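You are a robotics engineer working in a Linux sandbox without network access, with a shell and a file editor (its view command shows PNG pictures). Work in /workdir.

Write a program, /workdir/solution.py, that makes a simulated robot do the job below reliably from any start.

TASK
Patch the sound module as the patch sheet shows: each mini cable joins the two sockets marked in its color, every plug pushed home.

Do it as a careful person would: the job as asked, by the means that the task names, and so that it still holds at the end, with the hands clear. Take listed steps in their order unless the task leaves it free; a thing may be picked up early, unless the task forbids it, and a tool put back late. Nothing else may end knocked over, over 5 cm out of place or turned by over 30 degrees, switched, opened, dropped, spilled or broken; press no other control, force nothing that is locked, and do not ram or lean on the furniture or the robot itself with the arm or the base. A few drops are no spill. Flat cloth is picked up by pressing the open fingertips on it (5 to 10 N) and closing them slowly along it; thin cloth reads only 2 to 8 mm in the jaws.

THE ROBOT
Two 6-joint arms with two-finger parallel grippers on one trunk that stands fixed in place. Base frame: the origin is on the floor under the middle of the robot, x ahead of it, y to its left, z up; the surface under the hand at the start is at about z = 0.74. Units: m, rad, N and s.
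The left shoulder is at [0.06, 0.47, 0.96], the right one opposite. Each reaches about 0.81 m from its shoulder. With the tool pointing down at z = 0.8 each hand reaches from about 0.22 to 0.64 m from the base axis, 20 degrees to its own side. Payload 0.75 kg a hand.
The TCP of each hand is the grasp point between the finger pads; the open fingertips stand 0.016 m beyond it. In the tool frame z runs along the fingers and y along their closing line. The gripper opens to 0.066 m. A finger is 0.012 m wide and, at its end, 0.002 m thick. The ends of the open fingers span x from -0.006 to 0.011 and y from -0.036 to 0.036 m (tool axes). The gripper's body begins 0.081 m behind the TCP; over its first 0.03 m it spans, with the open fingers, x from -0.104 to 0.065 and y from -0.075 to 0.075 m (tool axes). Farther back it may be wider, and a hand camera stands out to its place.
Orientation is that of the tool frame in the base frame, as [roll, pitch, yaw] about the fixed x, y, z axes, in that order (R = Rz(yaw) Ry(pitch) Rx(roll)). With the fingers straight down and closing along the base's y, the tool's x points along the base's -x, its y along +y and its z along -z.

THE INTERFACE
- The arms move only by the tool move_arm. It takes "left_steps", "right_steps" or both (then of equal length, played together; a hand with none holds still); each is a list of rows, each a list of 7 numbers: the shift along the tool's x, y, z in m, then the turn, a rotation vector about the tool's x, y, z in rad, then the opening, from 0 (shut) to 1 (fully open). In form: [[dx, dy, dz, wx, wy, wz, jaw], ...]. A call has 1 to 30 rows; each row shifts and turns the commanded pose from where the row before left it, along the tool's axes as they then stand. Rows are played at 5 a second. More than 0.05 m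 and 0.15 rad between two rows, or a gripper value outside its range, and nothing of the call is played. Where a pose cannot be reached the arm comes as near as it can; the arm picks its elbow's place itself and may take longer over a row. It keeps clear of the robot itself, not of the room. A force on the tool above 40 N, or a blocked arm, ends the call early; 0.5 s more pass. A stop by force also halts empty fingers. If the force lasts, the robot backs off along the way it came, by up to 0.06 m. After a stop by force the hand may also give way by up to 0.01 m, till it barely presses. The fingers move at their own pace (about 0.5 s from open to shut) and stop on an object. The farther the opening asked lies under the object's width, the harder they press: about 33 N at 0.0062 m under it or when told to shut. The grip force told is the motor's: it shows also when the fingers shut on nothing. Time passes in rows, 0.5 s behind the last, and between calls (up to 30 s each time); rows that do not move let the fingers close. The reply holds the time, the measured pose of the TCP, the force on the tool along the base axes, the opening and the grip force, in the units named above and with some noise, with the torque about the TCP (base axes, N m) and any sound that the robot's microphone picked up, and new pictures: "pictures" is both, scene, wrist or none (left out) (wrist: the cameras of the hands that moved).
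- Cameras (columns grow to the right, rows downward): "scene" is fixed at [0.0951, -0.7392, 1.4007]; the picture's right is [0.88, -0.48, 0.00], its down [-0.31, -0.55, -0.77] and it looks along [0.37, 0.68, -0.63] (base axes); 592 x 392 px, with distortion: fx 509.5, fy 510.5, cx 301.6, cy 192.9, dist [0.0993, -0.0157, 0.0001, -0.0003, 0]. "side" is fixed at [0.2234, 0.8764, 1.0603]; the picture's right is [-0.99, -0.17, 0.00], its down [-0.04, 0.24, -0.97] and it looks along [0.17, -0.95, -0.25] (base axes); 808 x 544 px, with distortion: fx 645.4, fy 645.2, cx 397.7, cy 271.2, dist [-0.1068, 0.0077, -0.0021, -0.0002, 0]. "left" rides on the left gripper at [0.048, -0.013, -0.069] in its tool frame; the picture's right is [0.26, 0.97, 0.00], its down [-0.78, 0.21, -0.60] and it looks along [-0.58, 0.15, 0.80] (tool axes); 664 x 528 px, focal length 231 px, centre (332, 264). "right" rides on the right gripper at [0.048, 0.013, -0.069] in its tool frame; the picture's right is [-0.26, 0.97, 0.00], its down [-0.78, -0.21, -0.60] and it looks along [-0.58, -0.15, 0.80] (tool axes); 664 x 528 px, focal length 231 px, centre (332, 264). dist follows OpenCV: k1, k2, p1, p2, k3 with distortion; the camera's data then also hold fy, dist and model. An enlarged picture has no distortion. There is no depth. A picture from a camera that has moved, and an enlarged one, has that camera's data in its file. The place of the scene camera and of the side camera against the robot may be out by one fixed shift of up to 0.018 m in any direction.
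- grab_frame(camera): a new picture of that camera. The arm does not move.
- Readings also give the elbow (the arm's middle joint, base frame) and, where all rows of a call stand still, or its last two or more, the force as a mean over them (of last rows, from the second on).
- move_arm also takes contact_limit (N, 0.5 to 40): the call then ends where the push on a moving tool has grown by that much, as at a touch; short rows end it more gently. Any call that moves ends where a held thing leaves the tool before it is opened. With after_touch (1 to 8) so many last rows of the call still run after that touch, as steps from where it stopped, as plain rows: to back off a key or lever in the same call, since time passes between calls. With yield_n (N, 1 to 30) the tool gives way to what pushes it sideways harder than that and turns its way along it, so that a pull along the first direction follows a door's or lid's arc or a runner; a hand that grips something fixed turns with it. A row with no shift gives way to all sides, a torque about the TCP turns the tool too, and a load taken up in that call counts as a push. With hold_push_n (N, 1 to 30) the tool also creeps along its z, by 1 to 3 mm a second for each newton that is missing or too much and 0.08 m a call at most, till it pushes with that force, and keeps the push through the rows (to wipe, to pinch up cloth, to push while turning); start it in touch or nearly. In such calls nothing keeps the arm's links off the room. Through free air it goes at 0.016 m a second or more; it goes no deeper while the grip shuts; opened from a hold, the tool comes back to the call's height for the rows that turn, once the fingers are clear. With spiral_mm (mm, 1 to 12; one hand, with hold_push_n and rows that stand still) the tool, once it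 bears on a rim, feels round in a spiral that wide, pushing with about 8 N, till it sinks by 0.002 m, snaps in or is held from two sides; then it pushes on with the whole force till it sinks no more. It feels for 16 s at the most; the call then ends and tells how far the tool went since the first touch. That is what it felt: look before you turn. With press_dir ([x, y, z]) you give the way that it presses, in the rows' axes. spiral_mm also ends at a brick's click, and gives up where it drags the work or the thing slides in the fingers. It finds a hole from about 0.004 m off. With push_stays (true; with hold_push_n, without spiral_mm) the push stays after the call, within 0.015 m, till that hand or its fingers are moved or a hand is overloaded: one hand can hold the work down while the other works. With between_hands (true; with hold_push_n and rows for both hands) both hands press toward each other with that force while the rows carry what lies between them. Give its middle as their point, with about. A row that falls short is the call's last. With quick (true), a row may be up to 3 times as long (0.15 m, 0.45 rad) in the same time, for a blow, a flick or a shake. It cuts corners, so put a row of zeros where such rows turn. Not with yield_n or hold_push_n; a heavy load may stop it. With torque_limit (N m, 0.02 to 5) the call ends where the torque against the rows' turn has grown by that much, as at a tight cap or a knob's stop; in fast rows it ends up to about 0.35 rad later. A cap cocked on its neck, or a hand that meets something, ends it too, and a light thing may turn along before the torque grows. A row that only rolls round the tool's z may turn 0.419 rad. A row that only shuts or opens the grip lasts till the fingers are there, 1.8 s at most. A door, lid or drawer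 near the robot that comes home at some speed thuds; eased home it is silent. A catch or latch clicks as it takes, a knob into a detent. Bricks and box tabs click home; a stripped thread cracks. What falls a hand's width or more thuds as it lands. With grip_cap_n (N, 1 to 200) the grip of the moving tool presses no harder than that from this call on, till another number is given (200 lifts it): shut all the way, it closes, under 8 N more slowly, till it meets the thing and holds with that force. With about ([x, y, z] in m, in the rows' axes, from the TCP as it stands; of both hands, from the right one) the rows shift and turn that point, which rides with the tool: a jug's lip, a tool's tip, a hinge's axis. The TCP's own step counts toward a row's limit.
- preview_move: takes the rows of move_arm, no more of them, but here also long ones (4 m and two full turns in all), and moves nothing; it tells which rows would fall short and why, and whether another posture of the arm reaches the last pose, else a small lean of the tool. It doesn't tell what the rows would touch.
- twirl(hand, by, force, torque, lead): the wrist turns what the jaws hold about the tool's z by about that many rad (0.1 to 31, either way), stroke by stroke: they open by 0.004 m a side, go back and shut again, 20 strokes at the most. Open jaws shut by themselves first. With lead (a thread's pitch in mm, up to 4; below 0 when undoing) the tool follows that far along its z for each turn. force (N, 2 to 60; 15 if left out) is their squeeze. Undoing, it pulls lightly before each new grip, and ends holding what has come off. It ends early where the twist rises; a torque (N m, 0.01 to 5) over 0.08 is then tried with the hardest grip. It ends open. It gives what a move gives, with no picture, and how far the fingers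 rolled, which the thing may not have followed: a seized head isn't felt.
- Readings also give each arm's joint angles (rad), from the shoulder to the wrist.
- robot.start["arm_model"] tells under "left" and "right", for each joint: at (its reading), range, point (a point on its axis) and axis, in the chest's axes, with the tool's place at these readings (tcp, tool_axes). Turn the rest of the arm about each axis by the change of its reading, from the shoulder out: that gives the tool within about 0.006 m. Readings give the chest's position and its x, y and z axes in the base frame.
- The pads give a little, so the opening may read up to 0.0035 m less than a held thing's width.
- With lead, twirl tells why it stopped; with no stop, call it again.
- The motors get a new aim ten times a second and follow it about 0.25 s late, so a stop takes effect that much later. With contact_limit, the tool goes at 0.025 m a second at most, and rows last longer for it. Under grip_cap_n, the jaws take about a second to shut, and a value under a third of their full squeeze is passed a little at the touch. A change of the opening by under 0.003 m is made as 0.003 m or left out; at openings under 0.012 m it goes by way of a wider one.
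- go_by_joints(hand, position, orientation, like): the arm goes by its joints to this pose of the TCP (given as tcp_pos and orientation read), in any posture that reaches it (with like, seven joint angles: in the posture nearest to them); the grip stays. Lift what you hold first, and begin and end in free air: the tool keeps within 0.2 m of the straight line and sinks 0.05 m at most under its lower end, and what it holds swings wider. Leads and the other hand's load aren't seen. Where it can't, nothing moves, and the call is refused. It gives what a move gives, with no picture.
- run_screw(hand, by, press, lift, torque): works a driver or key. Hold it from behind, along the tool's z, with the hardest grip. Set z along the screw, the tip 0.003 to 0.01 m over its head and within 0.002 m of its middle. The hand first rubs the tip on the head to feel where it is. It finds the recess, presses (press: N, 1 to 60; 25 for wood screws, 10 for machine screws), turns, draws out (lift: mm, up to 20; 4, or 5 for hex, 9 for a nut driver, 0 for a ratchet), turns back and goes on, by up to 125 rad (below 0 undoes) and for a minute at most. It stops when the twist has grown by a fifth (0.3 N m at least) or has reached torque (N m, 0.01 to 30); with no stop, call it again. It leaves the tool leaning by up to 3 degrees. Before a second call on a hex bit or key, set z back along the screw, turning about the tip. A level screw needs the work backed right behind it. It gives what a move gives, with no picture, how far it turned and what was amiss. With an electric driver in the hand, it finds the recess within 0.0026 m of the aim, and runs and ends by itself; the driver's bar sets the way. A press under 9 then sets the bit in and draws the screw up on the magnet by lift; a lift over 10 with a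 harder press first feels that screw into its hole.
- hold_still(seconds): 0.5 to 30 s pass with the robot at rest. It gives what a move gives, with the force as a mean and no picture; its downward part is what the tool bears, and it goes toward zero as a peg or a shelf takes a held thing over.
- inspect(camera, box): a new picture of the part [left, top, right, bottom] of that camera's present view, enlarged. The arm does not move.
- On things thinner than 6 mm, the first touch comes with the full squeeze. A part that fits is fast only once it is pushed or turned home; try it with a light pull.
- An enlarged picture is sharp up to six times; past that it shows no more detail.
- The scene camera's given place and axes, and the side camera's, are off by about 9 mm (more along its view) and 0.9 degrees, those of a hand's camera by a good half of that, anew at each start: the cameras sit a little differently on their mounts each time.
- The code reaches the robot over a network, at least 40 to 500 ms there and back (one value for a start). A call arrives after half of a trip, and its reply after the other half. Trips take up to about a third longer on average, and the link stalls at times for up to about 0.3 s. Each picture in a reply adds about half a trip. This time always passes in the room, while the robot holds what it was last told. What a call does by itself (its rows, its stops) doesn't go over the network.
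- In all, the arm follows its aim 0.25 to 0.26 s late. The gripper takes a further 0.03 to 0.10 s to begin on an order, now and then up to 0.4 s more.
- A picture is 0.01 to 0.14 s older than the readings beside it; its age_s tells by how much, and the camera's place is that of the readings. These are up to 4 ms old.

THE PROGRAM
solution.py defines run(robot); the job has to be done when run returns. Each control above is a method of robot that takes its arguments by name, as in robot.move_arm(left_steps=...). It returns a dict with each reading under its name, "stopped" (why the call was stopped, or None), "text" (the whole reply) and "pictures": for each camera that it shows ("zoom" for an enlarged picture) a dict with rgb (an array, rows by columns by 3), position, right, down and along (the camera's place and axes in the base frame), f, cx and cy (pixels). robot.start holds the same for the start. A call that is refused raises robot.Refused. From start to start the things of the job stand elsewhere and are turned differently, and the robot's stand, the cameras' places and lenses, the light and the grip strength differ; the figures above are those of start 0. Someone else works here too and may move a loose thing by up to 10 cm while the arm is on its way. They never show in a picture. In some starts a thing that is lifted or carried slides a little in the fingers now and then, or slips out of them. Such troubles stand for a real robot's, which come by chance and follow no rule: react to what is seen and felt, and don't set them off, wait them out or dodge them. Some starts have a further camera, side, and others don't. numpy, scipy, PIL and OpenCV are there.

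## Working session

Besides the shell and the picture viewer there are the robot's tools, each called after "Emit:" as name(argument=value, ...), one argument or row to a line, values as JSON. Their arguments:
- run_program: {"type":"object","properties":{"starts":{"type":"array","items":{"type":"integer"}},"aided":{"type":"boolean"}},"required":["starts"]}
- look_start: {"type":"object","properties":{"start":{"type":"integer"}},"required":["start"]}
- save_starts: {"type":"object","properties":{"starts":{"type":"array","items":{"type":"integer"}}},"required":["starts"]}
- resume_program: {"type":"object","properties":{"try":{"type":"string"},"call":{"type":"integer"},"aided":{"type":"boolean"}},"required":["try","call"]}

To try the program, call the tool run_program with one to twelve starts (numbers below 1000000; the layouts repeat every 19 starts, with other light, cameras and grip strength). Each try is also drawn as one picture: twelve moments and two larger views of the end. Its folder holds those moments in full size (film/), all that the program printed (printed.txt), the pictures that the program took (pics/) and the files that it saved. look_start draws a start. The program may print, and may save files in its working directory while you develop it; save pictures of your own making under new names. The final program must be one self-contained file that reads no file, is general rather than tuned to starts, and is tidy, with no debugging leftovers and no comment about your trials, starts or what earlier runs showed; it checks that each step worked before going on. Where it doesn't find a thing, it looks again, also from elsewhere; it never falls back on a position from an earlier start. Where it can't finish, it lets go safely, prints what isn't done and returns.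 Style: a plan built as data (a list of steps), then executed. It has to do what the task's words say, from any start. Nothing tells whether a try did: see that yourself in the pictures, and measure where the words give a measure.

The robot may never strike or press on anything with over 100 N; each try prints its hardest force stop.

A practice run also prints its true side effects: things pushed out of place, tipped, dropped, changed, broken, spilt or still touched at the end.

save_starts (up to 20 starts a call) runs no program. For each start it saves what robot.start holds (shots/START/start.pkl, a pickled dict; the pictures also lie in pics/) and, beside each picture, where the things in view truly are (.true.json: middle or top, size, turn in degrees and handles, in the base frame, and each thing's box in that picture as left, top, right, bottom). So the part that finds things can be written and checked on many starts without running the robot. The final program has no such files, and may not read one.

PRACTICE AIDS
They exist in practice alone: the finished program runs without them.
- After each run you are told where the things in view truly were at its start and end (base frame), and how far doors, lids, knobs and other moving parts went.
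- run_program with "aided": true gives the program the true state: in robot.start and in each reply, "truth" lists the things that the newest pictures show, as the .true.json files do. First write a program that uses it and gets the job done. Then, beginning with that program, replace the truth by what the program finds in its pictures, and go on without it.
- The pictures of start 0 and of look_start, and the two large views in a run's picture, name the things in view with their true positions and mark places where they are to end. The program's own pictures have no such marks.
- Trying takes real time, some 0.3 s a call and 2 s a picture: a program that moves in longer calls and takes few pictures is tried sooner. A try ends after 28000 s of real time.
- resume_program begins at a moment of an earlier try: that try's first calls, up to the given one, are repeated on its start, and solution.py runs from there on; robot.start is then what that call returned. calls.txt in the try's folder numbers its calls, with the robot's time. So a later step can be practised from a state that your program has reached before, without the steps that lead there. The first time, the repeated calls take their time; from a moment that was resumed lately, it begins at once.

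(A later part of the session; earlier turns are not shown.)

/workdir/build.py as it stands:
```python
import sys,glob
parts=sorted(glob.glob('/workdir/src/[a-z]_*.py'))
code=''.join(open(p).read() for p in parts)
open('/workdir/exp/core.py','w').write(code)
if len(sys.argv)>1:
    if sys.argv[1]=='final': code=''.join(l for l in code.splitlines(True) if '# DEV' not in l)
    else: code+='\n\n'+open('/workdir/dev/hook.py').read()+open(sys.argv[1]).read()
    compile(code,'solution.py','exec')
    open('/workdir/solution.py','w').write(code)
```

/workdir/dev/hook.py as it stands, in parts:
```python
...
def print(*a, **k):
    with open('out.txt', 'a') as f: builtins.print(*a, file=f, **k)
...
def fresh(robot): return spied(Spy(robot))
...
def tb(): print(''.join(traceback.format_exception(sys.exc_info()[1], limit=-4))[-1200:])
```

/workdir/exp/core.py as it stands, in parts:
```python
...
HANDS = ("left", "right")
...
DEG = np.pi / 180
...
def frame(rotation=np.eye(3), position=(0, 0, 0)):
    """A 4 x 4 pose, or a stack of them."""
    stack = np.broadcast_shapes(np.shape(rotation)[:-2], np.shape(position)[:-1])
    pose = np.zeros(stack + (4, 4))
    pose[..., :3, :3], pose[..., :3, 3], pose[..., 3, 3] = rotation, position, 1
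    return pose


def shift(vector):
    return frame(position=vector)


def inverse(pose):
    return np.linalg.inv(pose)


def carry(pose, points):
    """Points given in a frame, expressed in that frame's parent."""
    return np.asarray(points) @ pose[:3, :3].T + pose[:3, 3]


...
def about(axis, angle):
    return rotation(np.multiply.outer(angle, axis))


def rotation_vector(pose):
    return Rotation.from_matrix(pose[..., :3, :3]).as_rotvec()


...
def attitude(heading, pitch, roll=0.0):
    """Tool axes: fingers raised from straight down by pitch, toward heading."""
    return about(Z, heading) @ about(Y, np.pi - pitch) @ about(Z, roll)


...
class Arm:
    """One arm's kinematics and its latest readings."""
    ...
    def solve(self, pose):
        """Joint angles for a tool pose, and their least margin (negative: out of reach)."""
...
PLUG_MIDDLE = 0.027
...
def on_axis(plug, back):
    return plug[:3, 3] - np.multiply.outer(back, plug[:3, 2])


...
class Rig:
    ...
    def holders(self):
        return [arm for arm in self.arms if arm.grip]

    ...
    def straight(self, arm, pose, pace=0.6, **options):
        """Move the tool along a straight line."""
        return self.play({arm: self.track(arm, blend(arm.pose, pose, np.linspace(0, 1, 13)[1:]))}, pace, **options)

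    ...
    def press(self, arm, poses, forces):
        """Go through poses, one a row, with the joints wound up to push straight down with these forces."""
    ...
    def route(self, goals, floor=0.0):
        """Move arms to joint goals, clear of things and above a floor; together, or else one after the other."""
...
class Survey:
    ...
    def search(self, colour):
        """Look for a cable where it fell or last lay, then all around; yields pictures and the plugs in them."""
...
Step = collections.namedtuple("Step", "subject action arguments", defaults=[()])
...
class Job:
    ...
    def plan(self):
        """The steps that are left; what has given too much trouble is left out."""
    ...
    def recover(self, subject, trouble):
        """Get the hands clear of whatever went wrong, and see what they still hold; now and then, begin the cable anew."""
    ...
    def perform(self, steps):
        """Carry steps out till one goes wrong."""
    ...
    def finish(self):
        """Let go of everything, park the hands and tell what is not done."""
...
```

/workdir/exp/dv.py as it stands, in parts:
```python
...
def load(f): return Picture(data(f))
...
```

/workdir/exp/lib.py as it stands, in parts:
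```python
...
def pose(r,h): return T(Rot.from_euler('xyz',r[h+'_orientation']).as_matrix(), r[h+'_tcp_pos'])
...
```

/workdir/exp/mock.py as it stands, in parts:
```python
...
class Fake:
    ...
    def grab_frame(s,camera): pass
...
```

```bash
cd /workdir/exp; python3 -c "
from dv import *
LAY=pickle.load(open('lay.pkl','rb'))
for n in range(19):
    L=LAY[n]; out=[]
    for c in ('green','blue'):
        if c in L['plugs']:
            P=np.array([carry(inverse(L['panel']),np.array(p)) for p in L['plugs'][c]]); out.append((c,P[:,:2].round(3).tolist(),[round(y+90-np.degrees(rotation_vector(L['panel'])[2])) for y in L['plugs'][c].values()][0]))
    print(n,[s for s in range(2100,2138) if s%19==n],out)
"
```

```text
0 [2109, 2128] [('green', [[0.051, 0.229], [0.042, 0.192]], -14), ('blue', [[-0.07, -0.194], [-0.086, -0.229]], -24)]
1 [2110, 2129] [('green', [[-0.001, 0.249], [-0.003, 0.211]], -4), ('blue', [[-0.09, -0.201], [-0.08, -0.238]], 15)]
2 [2111, 2130] [('green', [[-0.107, 0.222], [-0.11, 0.184]], -5), ('blue', [[-0.059, -0.238], [-0.075, -0.271]], -36)]
3 [2112, 2131] [('green', [[-0.033, 0.246], [-0.048, 0.209]], -22), ('blue', [[-0.123, -0.214], [-0.127, -0.251]], -7)]
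4 [2113, 2132] [('green', [[0.022, 0.249], [0.007, 0.211]], 6), ('blue', [[-0.057, -0.188], [-0.054, -0.226]], 3)]
5 [2114, 2133] [('green', [[-0.04, 0.239], [-0.029, 0.203]], 17), ('blue', [[-0.007, -0.192], [-0.02, -0.228]], -19)]
6 [2115, 2134] [('green', [[-0.091, 0.233], [-0.076, 0.199]], 23), ('blue', [[-0.176, -0.189], [-0.166, -0.226]], 14)]
7 [2116, 2135] [('green', [[-0.168, 0.235], [-0.162, 0.197]], 8), ('blue', [[-0.164, -0.088], [-0.161, -0.126]], 4)]
8 [2117, 2136] [('green', [[0.034, 0.236], [0.049, 0.202]], 23), ('blue', [[-0.092, -0.192], [-0.101, -0.229]], -15)]
9 [2118, 2137] [('green', [[0.102, 0.238], [0.097, 0.2]], -9), ('blue', [[-0.017, -0.182], [-0.018, -0.22]], -1)]
10 [2100, 2119] [('green', [[-0.179, 0.123], [-0.182, 0.085]], -4), ('blue', [[-0.151, -0.21], [-0.128, -0.24]], 38)]
11 [2101, 2120] [('green', [[-0.137, 0.216], [-0.159, 0.185]], -35), ('blue', [[-0.12, -0.187], [-0.131, -0.223]], -17)]
12 [2102, 2121] [('green', [[-0.065, 0.238], [-0.063, 0.2]], 4), ('blue', [[-0.121, -0.213], [-0.114, -0.25]], 11)]
13 [2103, 2122] [('green', [[-0.111, 0.242], [-0.111, 0.204]], 0), ('blue', [[0.002, -0.193], [0.007, -0.231]], 7)]
14 [2104, 2123] [('green', [[0.0, 0.215], [-0.008, 0.178]], -12), ('blue', [[-0.028, -0.228], [-0.031, -0.266]], -4)]
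15 [2105, 2124] [('green', [[0.032, 0.236], [0.009, 0.206]], -36), ('blue', [[-0.061, -0.217], [-0.067, -0.254]], -8)]
16 [2106, 2125] [('green', [[-0.123, 0.255], [-0.128, 0.218]], -8), ('blue', [[0.019, -0.215], [0.005, -0.248]], -12)]
17 [2107, 2126] [('green', [[-0.111, 0.237], [-0.114, 0.199]], -5), ('blue', [[-0.11, -0.206], [-0.091, -0.239]], 29)]
18 [2108, 2127] [('green', [[0.035, 0.255], [0.032, 0.216]], -5), ('blue', [[-0.036, -0.206], [-0.014, -0.236]], 37)]
```

```bash
cd /workdir; cat > dev/d3.py <<'E'
def crowd(job, side, colour):
    """Practice only: sweep a cable's plugs against the module's cheek."""
    arm = job.arms[side < 0]; rig, panel = job.rig, job.world.panel
    picture, plugs = next(job.survey.search(colour))
    P = np.array([carry(inverse(panel), on_axis(p, PLUG_MIDDLE)) for p in plugs]); print('plugs', P.round(3))
    arm.jaw = 0
    axes = panel[:3, :3] @ about(X, -side * 25 * DEG) @ attitude(0, 0)
    for dx, gap in ((0.05, 0.012), (0.0, 0.02), (0.035, 0.01)):
        y0 = max(abs(P[:, 1]).max() + 0.025, 0.255)
        def at(y, z): return frame(axes, carry(panel, (P[:, 0].mean() + dx, side * y, 0)) * (1, 1, 0) + z * Z)
        rig.route({arm: arm.solve(at(y0, 0.8))[0]})
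        rig.straight(arm, at(y0, 0.765), pace=0.4)
        rig.press(arm, np.array([at(y0, 0.757)] * 2 + [at(y, 0.755) for y in np.linspace(y0, 0.166 + gap + 0.007, 14)]), np.ones(16))
        print('swept', carry(inverse(panel), arm.pose[:3, 3]).round(3), arm.force)
        rig.straight(arm, shift(0.05 * Z + 0.015 * side * panel[:3, 1]) @ arm.pose, pace=0.4)
    arm.jaw = 1.0
    rig.robot.grab_frame(camera='scene')


def run(robot):
    number = int(os.getcwd().rsplit('start', 1)[1])
    job = fresh(robot)
    try:
        if number >= 2000:
            while not job.patching.order and (plan := job.plan()):
                job.perform(plan)
            side, colour = (1, 'green') if number % 2 else (-1, 'blue')
            try: crowd(job, side, colour)
            except Trouble as e: print('crowd', e); job.recover('x', e)
        if 2000 <= number < 3000:
            while job.troubles[colour] < 6 and not job.rig.holders() and job.rig.time < 170:
                job.perform([Step(colour, job.handling.pick, [colour])])
            print('RESULT', colour, bool(job.rig.holders()), job.troubles[colour], dict(job.handling.partings), job.rig.time)
            job.rig.robot.grab_frame(camera='scene')
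            return
        while (plan := job.plan()) and job.troubles.total() < 20:
            job.perform(plan)
        job.finish()
    except Exception: tb()
E
python3 build.py dev/d3.py; cd exp; python3 - <<'E'
from dv import *
LAY=pickle.load(open('lay.pkl','rb'))
for n in (2109,2129,2131,2123,2132,2114,2118,2122):
    L=LAY[n%19]; side,c=(1,'green') if n%2 else (-1,'blue'); panel=L['panel']; st=pickle.load(open(f'/workdir/shots/{n%19}/start.pkl','rb')); arm=Arm(HANDS[side<0],st)
    P=np.array([carry(inverse(panel),np.array(p)) for p in L['plugs'][c]]); axes=panel[:3,:3]@about(X,-side*25*DEG)@attitude(0,0)
    print(n,axes[:,2].round(2),[arm.solve(frame(axes,carry(panel,(P[:,0].mean()+dx,side*y,0))*(1,1,0)+z*Z))[1].round(2) for dx in (0,.05) for y in (.27,.185) for z in (.755,.8)])
E
```

```text
2109 [ 0.03 -0.42 -0.91] [np.float64(0.47), np.float64(0.56), np.float64(0.4), np.float64(0.49), np.float64(0.36), np.float64(0.46), np.float64(0.27), np.float64(0.36)]
2129 [ 0.05 -0.42 -0.91] [np.float64(0.11), np.float64(0.2), np.float64(0.16), np.float64(0.25), np.float64(0.2), np.float64(0.29), np.float64(0.26), np.float64(0.35)]
2131 [-0.03 -0.42 -0.91] [np.float64(0.45), np.float64(0.55), np.float64(0.41), np.float64(0.5), np.float64(0.32), np.float64(0.41), np.float64(0.27), np.float64(0.36)]
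2123 [ 0.   -0.42 -0.91] [np.float64(0.47), np.float64(0.56), np.float64(0.38), np.float64(0.47), np.float64(0.35), np.float64(0.44), np.float64(0.25), np.float64(0.34)]
2132 [ 0.02  0.42 -0.91] [np.float64(0.21), np.float64(0.3), np.float64(0.2), np.float64(0.29), np.float64(0.3), np.float64(0.39), np.float64(0.3), np.float64(0.39)]
2114 [-0.01  0.42 -0.91] [np.float64(0.36), np.float64(0.46), np.float64(0.25), np.float64(0.33), np.float64(0.23), np.float64(0.31), np.float64(0.07), np.float64(0.15)]
2118 [-0.    0.42 -0.91] [np.float64(0.13), np.float64(0.21), np.float64(0.14), np.float64(0.23), np.float64(0.21), np.float64(0.3), np.float64(0.24), np.float64(0.32)]
2122 [ 0.03  0.42 -0.91] [np.float64(0.38), np.float64(0.46), np.float64(0.4), np.float64(0.48), np.float64(0.42), np.float64(0.51), np.float64(0.31), np.float64(0.39)]
```

Emit:
run_program(
  starts=[2109,2129,2131,2123,2132,2114,2118,2122],
)

```text
start 2109: the program ran to its end; ended at 89 s after 50 calls; force stops 0; side effects: green mini b is still touched; picture: runs/036_start2109/film.png
truly, at the start (base frame, m): yellow mini cable middle [0.493, 0.395, 0.742]; yellow mini plug middle [0.394, 0.391, 0.745], turned -76.0 degrees; yellow mini plug middle [0.403, 0.354, 0.745], turned -76.0 degrees; green mini cable middle [0.554, 0.212, 0.742]; green mini plug middle [0.501, 0.23, 0.745], turned -100.0 degrees; green mini plug middle [0.494, 0.192, 0.745], turned -100.0 degrees; red mini cable middle [0.402, -0.258, 0.747]; red mini plug middle [0.305, -0.271, 0.745], turned -70.0 degrees; red mini plug middle [0.318, -0.306, 0.745], turned -70.0 degrees; purple mini cable middle [0.44, 0.289, 0.742]; purple mini plug middle [0.345, 0.263, 0.745], turned -64.0 degrees;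 purple mini plug middle [0.361, 0.229, 0.745], turned -64.0 degrees; blue mini cable middle [0.491, -0.252, 0.742]; blue mini plug middle [0.406, -0.2, 0.745], turned -110.0 degrees; blue mini plug middle [0.393, -0.236, 0.745], turned -110.0 degrees; orange mini cable middle [0.488, -0.416, 0.742]
truly, at the end (base frame, m): yellow mini cable middle [0.493, 0.395, 0.742]; yellow mini plug middle [0.394, 0.391, 0.745], turned -76.0 degrees; yellow mini plug middle [0.403, 0.354, 0.745], turned -76.0 degrees; green mini cable middle [0.52, 0.288, 0.752]; green mini plug middle [0.51, 0.264, 0.746], turned -36.0 degrees; green mini plug middle [0.474, 0.219, 0.778], turned -18.0 degrees; red mini cable middle [0.402, -0.258, 0.747]; red mini plug middle [0.305, -0.271, 0.745], turned -70.0 degrees; red mini plug middle [0.318, -0.306, 0.745], turned -70.0 degrees; purple mini cable middle [0.44, 0.29, 0.742]; purple mini plug middle [0.345, 0.263, 0.745], turned -64.0 degrees; purple mini plug middle [0.361, 0.229, 0.745], turned -64.0 degrees; blue mini cable middle [0.491, -0.252, 0.742]; blue mini plug middle [0.406, -0.2, 0.745], turned -110.0 degrees; blue mini plug middle [0.393, -0.236, 0.745], turned -110.0 degrees; orange mini cable middle [0.488, -0.416, 0.742]

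start 2129: the program ran to its end; ended at 114 s after 69 calls; force stops 1, the hardest at 45 N; side effects: green mini a is still touched; picture: runs/036_start2129/film.png
truly, at the start (base frame, m): yellow mini cable middle [0.414, 0.289, 0.742]; yellow mini plug middle [0.315, 0.285, 0.745], turned -77.0 degrees; yellow mini plug middle [0.324, 0.248, 0.745], turned -77.0 degrees; green mini cable middle [0.445, 0.129, 0.744]; green mini plug middle [0.347, 0.141, 0.746], turned -87.0 degrees; green mini plug middle [0.35, 0.103, 0.745], turned -86.0 degrees; red mini cable middle [0.502, -0.425, 0.742]; red mini plug middle [0.422, -0.367, 0.745], turned -115.0 degrees; red mini plug middle [0.406, -0.401, 0.745], turned -115.0 degrees; purple mini cable middle [0.368, 0.151, 0.742]; purple mini plug middle [0.272, 0.175, 0.745], turned -92.0 degrees; purple mini plug middle [0.27, 0.137, 0.745], turned -92.0 degrees; blue mini cable middle [0.414, -0.298, 0.742]; blue mini plug middle [0.317, -0.317, 0.745], turned -68.0 degrees; blue mini plug middle [0.331, -0.352, 0.745], turned -68.0 degrees; orange mini cable middle [0.38, -0.383, 0.746]
truly, at the end (base frame, m): yellow mini cable middle [0.414, 0.289, 0.742]; yellow mini plug middle [0.315, 0.285, 0.745], turned -77.0 degrees; yellow mini plug middle [0.324, 0.248, 0.745], turned -77.0 degrees; green mini cable middle [0.277, 0.19, 0.778]; green mini plug middle [0.32, 0.148, 0.864], turned 87.0 degrees; green mini plug middle [0.306, 0.098, 0.747], turned 13.0 degrees; red mini cable middle [0.502, -0.425, 0.742]; red mini plug middle [0.422, -0.367, 0.745], turned -115.0 degrees; red mini plug middle [0.406, -0.401, 0.745], turned -115.0 degrees; purple mini cable middle [0.375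, 0.113, 0.742]; purple mini plug middle [0.29, 0.155, 0.746], turned -110.0 degrees; purple mini plug middle [0.271, 0.116, 0.746], turned -92.0 degrees; blue mini cable middle [0.414, -0.298, 0.742]; blue mini plug middle [0.317, -0.317, 0.745], turned -68.0 degrees; blue mini plug middle [0.331, -0.352, 0.745], turned -68.0 degrees; orange mini cable middle [0.38, -0.383, 0.746]

start 2131: the program ran to its end; ended at 153 s after 92 calls; force stops 0; side effects: green mini b is still touched; picture: runs/036_start2131/film.png
truly, at the start (base frame, m): yellow mini cable middle [0.457, 0.362, 0.742]; yellow mini plug middle [0.364, 0.398, 0.745], turned -100.0 degrees; yellow mini plug middle [0.357, 0.361, 0.745], turned -100.0 degrees; green mini cable middle [0.586, 0.23, 0.752]; green mini plug middle [0.511, 0.282, 0.745], turned -116.0 degrees; green mini plug middle [0.494, 0.246, 0.745], turned -116.0 degrees; red mini cable middle [0.561, -0.242, 0.744]; red mini plug middle [0.464, -0.222, 0.746], turned -94.0 degrees; red mini plug middle [0.465, -0.248, 0.746], turned -98.0 degrees; purple mini cable middle [0.535, 0.306, 0.743]; purple mini plug middle [0.446, 0.357, 0.746], turned -111.0 degrees; purple mini plug middle [0.439, 0.317, 0.745], turned -110.0 degrees; blue mini cable middle [0.484, -0.194, 0.742]; blue mini plug middle [0.391, -0.171, 0.745], turned -101.0 degrees; blue mini plug middle [0.384, -0.208, 0.745], turned -101.0 degrees; orange mini cable middle [0.482, -0.253, 0.742]
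truly, at the end (base frame, m): yellow mini cable middle [0.465, 0.323, 0.742]; yellow mini plug middle [0.388, 0.385, 0.746], turned -118.0 degrees; yellow mini plug middle [0.369, 0.35, 0.746], turned -117.0 degrees; green mini cable middle [0.502, 0.346, 0.766]; green mini plug middle [0.485, 0.257, 0.746], turned -11.0 degrees; green mini plug middle [0.517, 0.255, 0.781], turned 3.0 degrees; red mini cable middle [0.561, -0.242, 0.744]; red mini plug middle [0.464, -0.222, 0.746], turned -94.0 degrees; red mini plug middle [0.465, -0.248, 0.746], turned -98.0 degrees; purple mini cable middle [0.513, 0.261, 0.743]; purple mini plug middle [0.43, 0.328, 0.746], turned -133.0 degrees; purple mini plug middle [0.43, 0.281, 0.746], turned -128.0 degrees; blue mini cable middle [0.484, -0.194, 0.742]; blue mini plug middle [0.391, -0.171, 0.745], turned -101.0 degrees; blue mini plug middle [0.384, -0.208, 0.745], turned -101.0 degrees; orange mini cable middle [0.482, -0.253, 0.742]

start 2123: the program ran to its end; ended at 147 s after 101 calls; force stops 0; side effects: green mini b is still touched; picture: runs/036_start2123/film.png
truly, at the start (base frame, m): yellow mini cable middle [0.628, 0.35, 0.742]; yellow mini plug middle [0.531, 0.331, 0.745], turned -68.0 degrees; yellow mini plug middle [0.545, 0.296, 0.745], turned -68.0 degrees; green mini cable middle [0.576, 0.158, 0.742]; green mini plug middle [0.488, 0.178, 0.745], turned -102.0 degrees; green mini plug middle [0.48, 0.141, 0.745], turned -102.0 degrees; red mini cable middle [0.466, -0.341, 0.742]; red mini plug middle [0.371, -0.312, 0.745], turned -96.0 degrees; red mini plug middle [0.367, -0.35, 0.745], turned -96.0 degrees; purple mini cable middle [0.492, 0.208, 0.742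]; purple mini plug middle [0.395, 0.212, 0.745], turned -87.0 degrees; purple mini plug middle [0.397, 0.174, 0.745], turned -87.0 degrees; blue mini cable middle [0.557, -0.292, 0.742]; blue mini plug middle [0.461, -0.265, 0.745], turned -94.0 degrees; blue mini plug middle [0.458, -0.303, 0.745], turned -94.0 degrees; orange mini cable middle [0.602, -0.458, 0.742]
truly, at the end (base frame, m): yellow mini cable middle [0.628, 0.35, 0.742]; yellow mini plug middle [0.531, 0.331, 0.745], turned -68.0 degrees; yellow mini plug middle [0.545, 0.296, 0.745], turned -68.0 degrees; green mini cable middle [0.519, 0.198, 0.754]; green mini plug middle [0.46, 0.168, 0.746], turned -64.0 degrees; green mini plug middle [0.431, 0.146, 0.784], turned -31.0 degrees; red mini cable middle [0.466, -0.341, 0.742]; red mini plug middle [0.371, -0.312, 0.745], turned -96.0 degrees; red mini plug middle [0.367, -0.35, 0.745], turned -96.0 degrees; purple mini cable middle [0.504, 0.206, 0.743]; purple mini plug middle [0.416, 0.179, 0.746], turned -73.0 degrees; purple mini plug middle [0.414, 0.157, 0.746], turned -70.0 degrees; blue mini cable middle [0.557, -0.292, 0.742]; blue mini plug middle [0.461, -0.265, 0.745], turned -94.0 degrees; blue mini plug middle [0.458, -0.303, 0.745], turned -94.0 degrees; orange mini cable middle [0.602, -0.458, 0.742]

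start 2132: the program ran to its end; ended at 71 s after 48 calls; force stops 3, the hardest at 48 N; side effects: blue mini b is still touched; picture: runs/036_start2132/film.png
truly, at the start (base frame, m): yellow mini cable middle [0.385, 0.452, 0.742]; yellow mini plug middle [0.286, 0.449, 0.745], turned -77.0 degrees; yellow mini plug middle [0.294, 0.412, 0.745], turned -77.0 degrees; green mini cable middle [0.545, 0.264, 0.743]; green mini plug middle [0.457, 0.284, 0.746], turned -86.0 degrees; green mini plug middle [0.44, 0.246, 0.745], turned -89.0 degrees; red mini cable middle [0.363, -0.202, 0.742]; red mini plug middle [0.265, -0.205, 0.745], turned -77.0 degrees; red mini plug middle [0.273, -0.242, 0.745], turned -77.0 degrees; purple mini cable middle [0.554, 0.314, 0.743]; purple mini plug middle [0.457, 0.353, 0.745], turned -101.0 degrees; purple mini plug middle [0.46, 0.311, 0.745], turned -104.0 degrees; blue mini cable middle [0.459, -0.165, 0.743]; blue mini plug middle [0.362, -0.15, 0.745], turned -89.0 degrees; blue mini plug middle [0.363, -0.188, 0.745], turned -89.0 degrees; orange mini cable middle [0.435, -0.279, 0.742]
truly, at the end (base frame, m): yellow mini cable middle [0.385, 0.452, 0.742]; yellow mini plug middle [0.286, 0.449, 0.745], turned -77.0 degrees; yellow mini plug middle [0.294, 0.412, 0.745], turned -77.0 degrees; green mini cable middle [0.545, 0.264, 0.743]; green mini plug middle [0.457, 0.284, 0.746], turned -86.0 degrees; green mini plug middle [0.44, 0.246, 0.745], turned -89.0 degrees; red mini cable middle [0.381, -0.223, 0.743]; red mini plug middle [0.277, -0.203, 0.746], turned -91.0 degrees; red mini plug middle [0.292, -0.245, 0.746], turned -94.0 degrees; purple mini cable middle [0.554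, 0.314, 0.743]; purple mini plug middle [0.457, 0.353, 0.745], turned -101.0 degrees; purple mini plug middle [0.46, 0.311, 0.745], turned -104.0 degrees; blue mini cable middle [0.453, -0.19, 0.75]; blue mini plug middle [0.344, -0.144, 0.746], turned -103.0 degrees; blue mini plug middle [0.38, -0.23, 0.781], turned -112.0 degrees; orange mini cable middle [0.435, -0.279, 0.742]

start 2114: the program ran to its end; ended at 100 s after 58 calls; force stops 0; side effects: blue mini b is still touched; picture: runs/036_start2114/film.png
truly, at the start (base frame, m): yellow mini cable middle [0.522, 0.473, 0.742]; yellow mini plug middle [0.425, 0.493, 0.745], turned -90.0 degrees; yellow mini plug middle [0.425, 0.455, 0.745], turned -90.0 degrees; green mini cable middle [0.564, 0.343, 0.742]; green mini plug middle [0.466, 0.331, 0.745], turned -72.0 degrees; green mini plug middle [0.478, 0.295, 0.745], turned -72.0 degrees; red mini cable middle [0.454, -0.214, 0.742]; red mini plug middle [0.364, -0.174, 0.745], turned -106.0 degrees; red mini plug middle [0.356, -0.209, 0.745], turned -102.0 degrees; purple mini cable middle [0.434, 0.246, 0.779]; purple mini plug middle [0.364, 0.289, 0.745], turned -104.0 degrees; purple mini plug middle [0.355, 0.252, 0.745], turned -104.0 degrees; blue mini cable middle [0.595, -0.149, 0.742]; blue mini plug middle [0.508, -0.1, 0.745], turned -108.0 degrees; blue mini plug middle [0.496, -0.136, 0.745], turned -108.0 degrees; orange mini cable middle [0.512, -0.297, 0.742]
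truly, at the end (base frame, m): yellow mini cable middle [0.522, 0.473, 0.742]; yellow mini plug middle [0.425, 0.493, 0.745], turned -90.0 degrees; yellow mini plug middle [0.425, 0.455, 0.745], turned -90.0 degrees; green mini cable middle [0.564, 0.343, 0.742]; green mini plug middle [0.466, 0.331, 0.745], turned -72.0 degrees; green mini plug middle [0.478, 0.295, 0.745], turned -72.0 degrees; red mini cable middle [0.454, -0.213, 0.742]; red mini plug middle [0.364, -0.174, 0.746], turned -106.0 degrees; red mini plug middle [0.356, -0.209, 0.745], turned -102.0 degrees; purple mini cable middle [0.434, 0.246, 0.779]; purple mini plug middle [0.364, 0.289, 0.745], turned -104.0 degrees; purple mini plug middle [0.355, 0.252, 0.745], turned -104.0 degrees; blue mini cable middle [0.533, -0.195, 0.75]; blue mini plug middle [0.497, -0.098, 0.746], turned -152.0 degrees; blue mini plug middle [0.484, -0.123, 0.78], turned -164.0 degrees; orange mini cable middle [0.512, -0.296, 0.743]

start 2118: the program ran to its end; ended at 135 s after 96 calls; force stops 0; side effects: blue mini b is still touched; picture: runs/036_start2118/film.png
truly, at the start (base frame, m): yellow mini cable middle [0.423, 0.444, 0.742]; yellow mini plug middle [0.333, 0.486, 0.745], turned -104.0 degrees; yellow mini plug middle [0.324, 0.449, 0.745], turned -104.0 degrees; green mini cable middle [0.472, 0.309, 0.742]; green mini plug middle [0.42, 0.341, 0.745], turned -98.0 degrees; green mini plug middle [0.415, 0.303, 0.745], turned -98.0 degrees; red mini cable middle [0.448, -0.209, 0.742]; red mini plug middle [0.354, -0.18, 0.745], turned -96.0 degrees; red mini plug middle [0.35, -0.217, 0.745], turned -96.0 degrees; purple mini cable middle [0.317, 0.361, 0.742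]; purple mini plug middle [0.224, 0.395, 0.745], turned -99.0 degrees; blue mini cable middle [0.403, -0.1, 0.742]; blue mini plug middle [0.305, -0.08, 0.745], turned -90.0 degrees; blue mini plug middle [0.305, -0.118, 0.745], turned -91.0 degrees; orange mini cable middle [0.517, -0.293, 0.742]; orange mini plug middle [0.434, -0.239, 0.745], turned -112.0 degrees
truly, at the end (base frame, m): yellow mini cable middle [0.423, 0.444, 0.742]; yellow mini plug middle [0.333, 0.486, 0.745], turned -104.0 degrees; yellow mini plug middle [0.324, 0.449, 0.745], turned -104.0 degrees; green mini cable middle [0.472, 0.309, 0.742]; green mini plug middle [0.42, 0.341, 0.745], turned -98.0 degrees; green mini plug middle [0.415, 0.303, 0.745], turned -98.0 degrees; red mini cable middle [0.455, -0.213, 0.742]; red mini plug middle [0.372, -0.161, 0.746], turned -109.0 degrees; red mini plug middle [0.351, -0.217, 0.746], turned -96.0 degrees; purple mini cable middle [0.317, 0.361, 0.742]; purple mini plug middle [0.224, 0.395, 0.745], turned -99.0 degrees; purple mini plug middle [0.218, 0.358, 0.745], turned -99.0 degrees; blue mini cable middle [0.4, -0.179, 0.75]; blue mini plug middle [0.325, -0.104, 0.746], turned -127.0 degrees; blue mini plug middle [0.337, -0.131, 0.781], turned -153.0 degrees; orange mini cable middle [0.519, -0.293, 0.742]

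start 2122: the program ran to its end; ended at 156 s after 112 calls; force stops 2, the hardest at 49 N; side effects: blue mini b is still touched; picture: runs/036_start2122/film.png
truly, at the start (base frame, m): yellow mini cable middle [0.596, 0.455, 0.742]; yellow mini plug middle [0.498, 0.443, 0.745], turned -72.0 degrees; yellow mini plug middle [0.51, 0.407, 0.745], turned -72.0 degrees; green mini cable middle [0.473, 0.273, 0.742]; green mini plug middle [0.377, 0.3, 0.745], turned -94.0 degrees; green mini plug middle [0.374, 0.262, 0.745], turned -95.0 degrees; red mini cable middle [0.511, -0.224, 0.742]; red mini plug middle [0.413, -0.213, 0.745], turned -85.0 degrees; red mini plug middle [0.416, -0.251, 0.745], turned -85.0 degrees; purple mini cable middle [0.604, 0.355, 0.742]; purple mini plug middle [0.505, 0.366, 0.745], turned -85.0 degrees; purple mini plug middle [0.509, 0.328, 0.745], turned -85.0 degrees; blue mini cable middle [0.56, -0.156, 0.742]; blue mini plug middle [0.461, -0.142, 0.745], turned -87.0 degrees; blue mini plug middle [0.463, -0.18, 0.745], turned -87.0 degrees; orange mini cable middle [0.553, -0.351, 0.742]
truly, at the end (base frame, m): yellow mini cable middle [0.596, 0.455, 0.742]; yellow mini plug middle [0.498, 0.443, 0.745], turned -72.0 degrees; yellow mini plug middle [0.51, 0.407, 0.745], turned -72.0 degrees; green mini cable middle [0.473, 0.273, 0.742]; green mini plug middle [0.377, 0.3, 0.745], turned -94.0 degrees; green mini plug middle [0.374, 0.262, 0.745], turned -95.0 degrees; red mini cable middle [0.53, -0.194, 0.742]; red mini plug middle [0.442, -0.157, 0.746], turned -108.0 degrees; red mini plug middle [0.437, -0.17, 0.745], turned -108.0 degrees; purple mini cable middle [0.604,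 0.355, 0.742]; purple mini plug middle [0.505, 0.366, 0.745], turned -85.0 degrees; purple mini plug middle [0.509, 0.328, 0.745], turned -85.0 degrees; blue mini cable middle [0.472, -0.203, 0.755]; blue mini plug middle [0.407, -0.118, 0.746], turned -125.0 degrees; blue mini plug middle [0.441, -0.151, 0.789], turned 163.0 degrees; orange mini cable middle [0.553, -0.351, 0.742]
```

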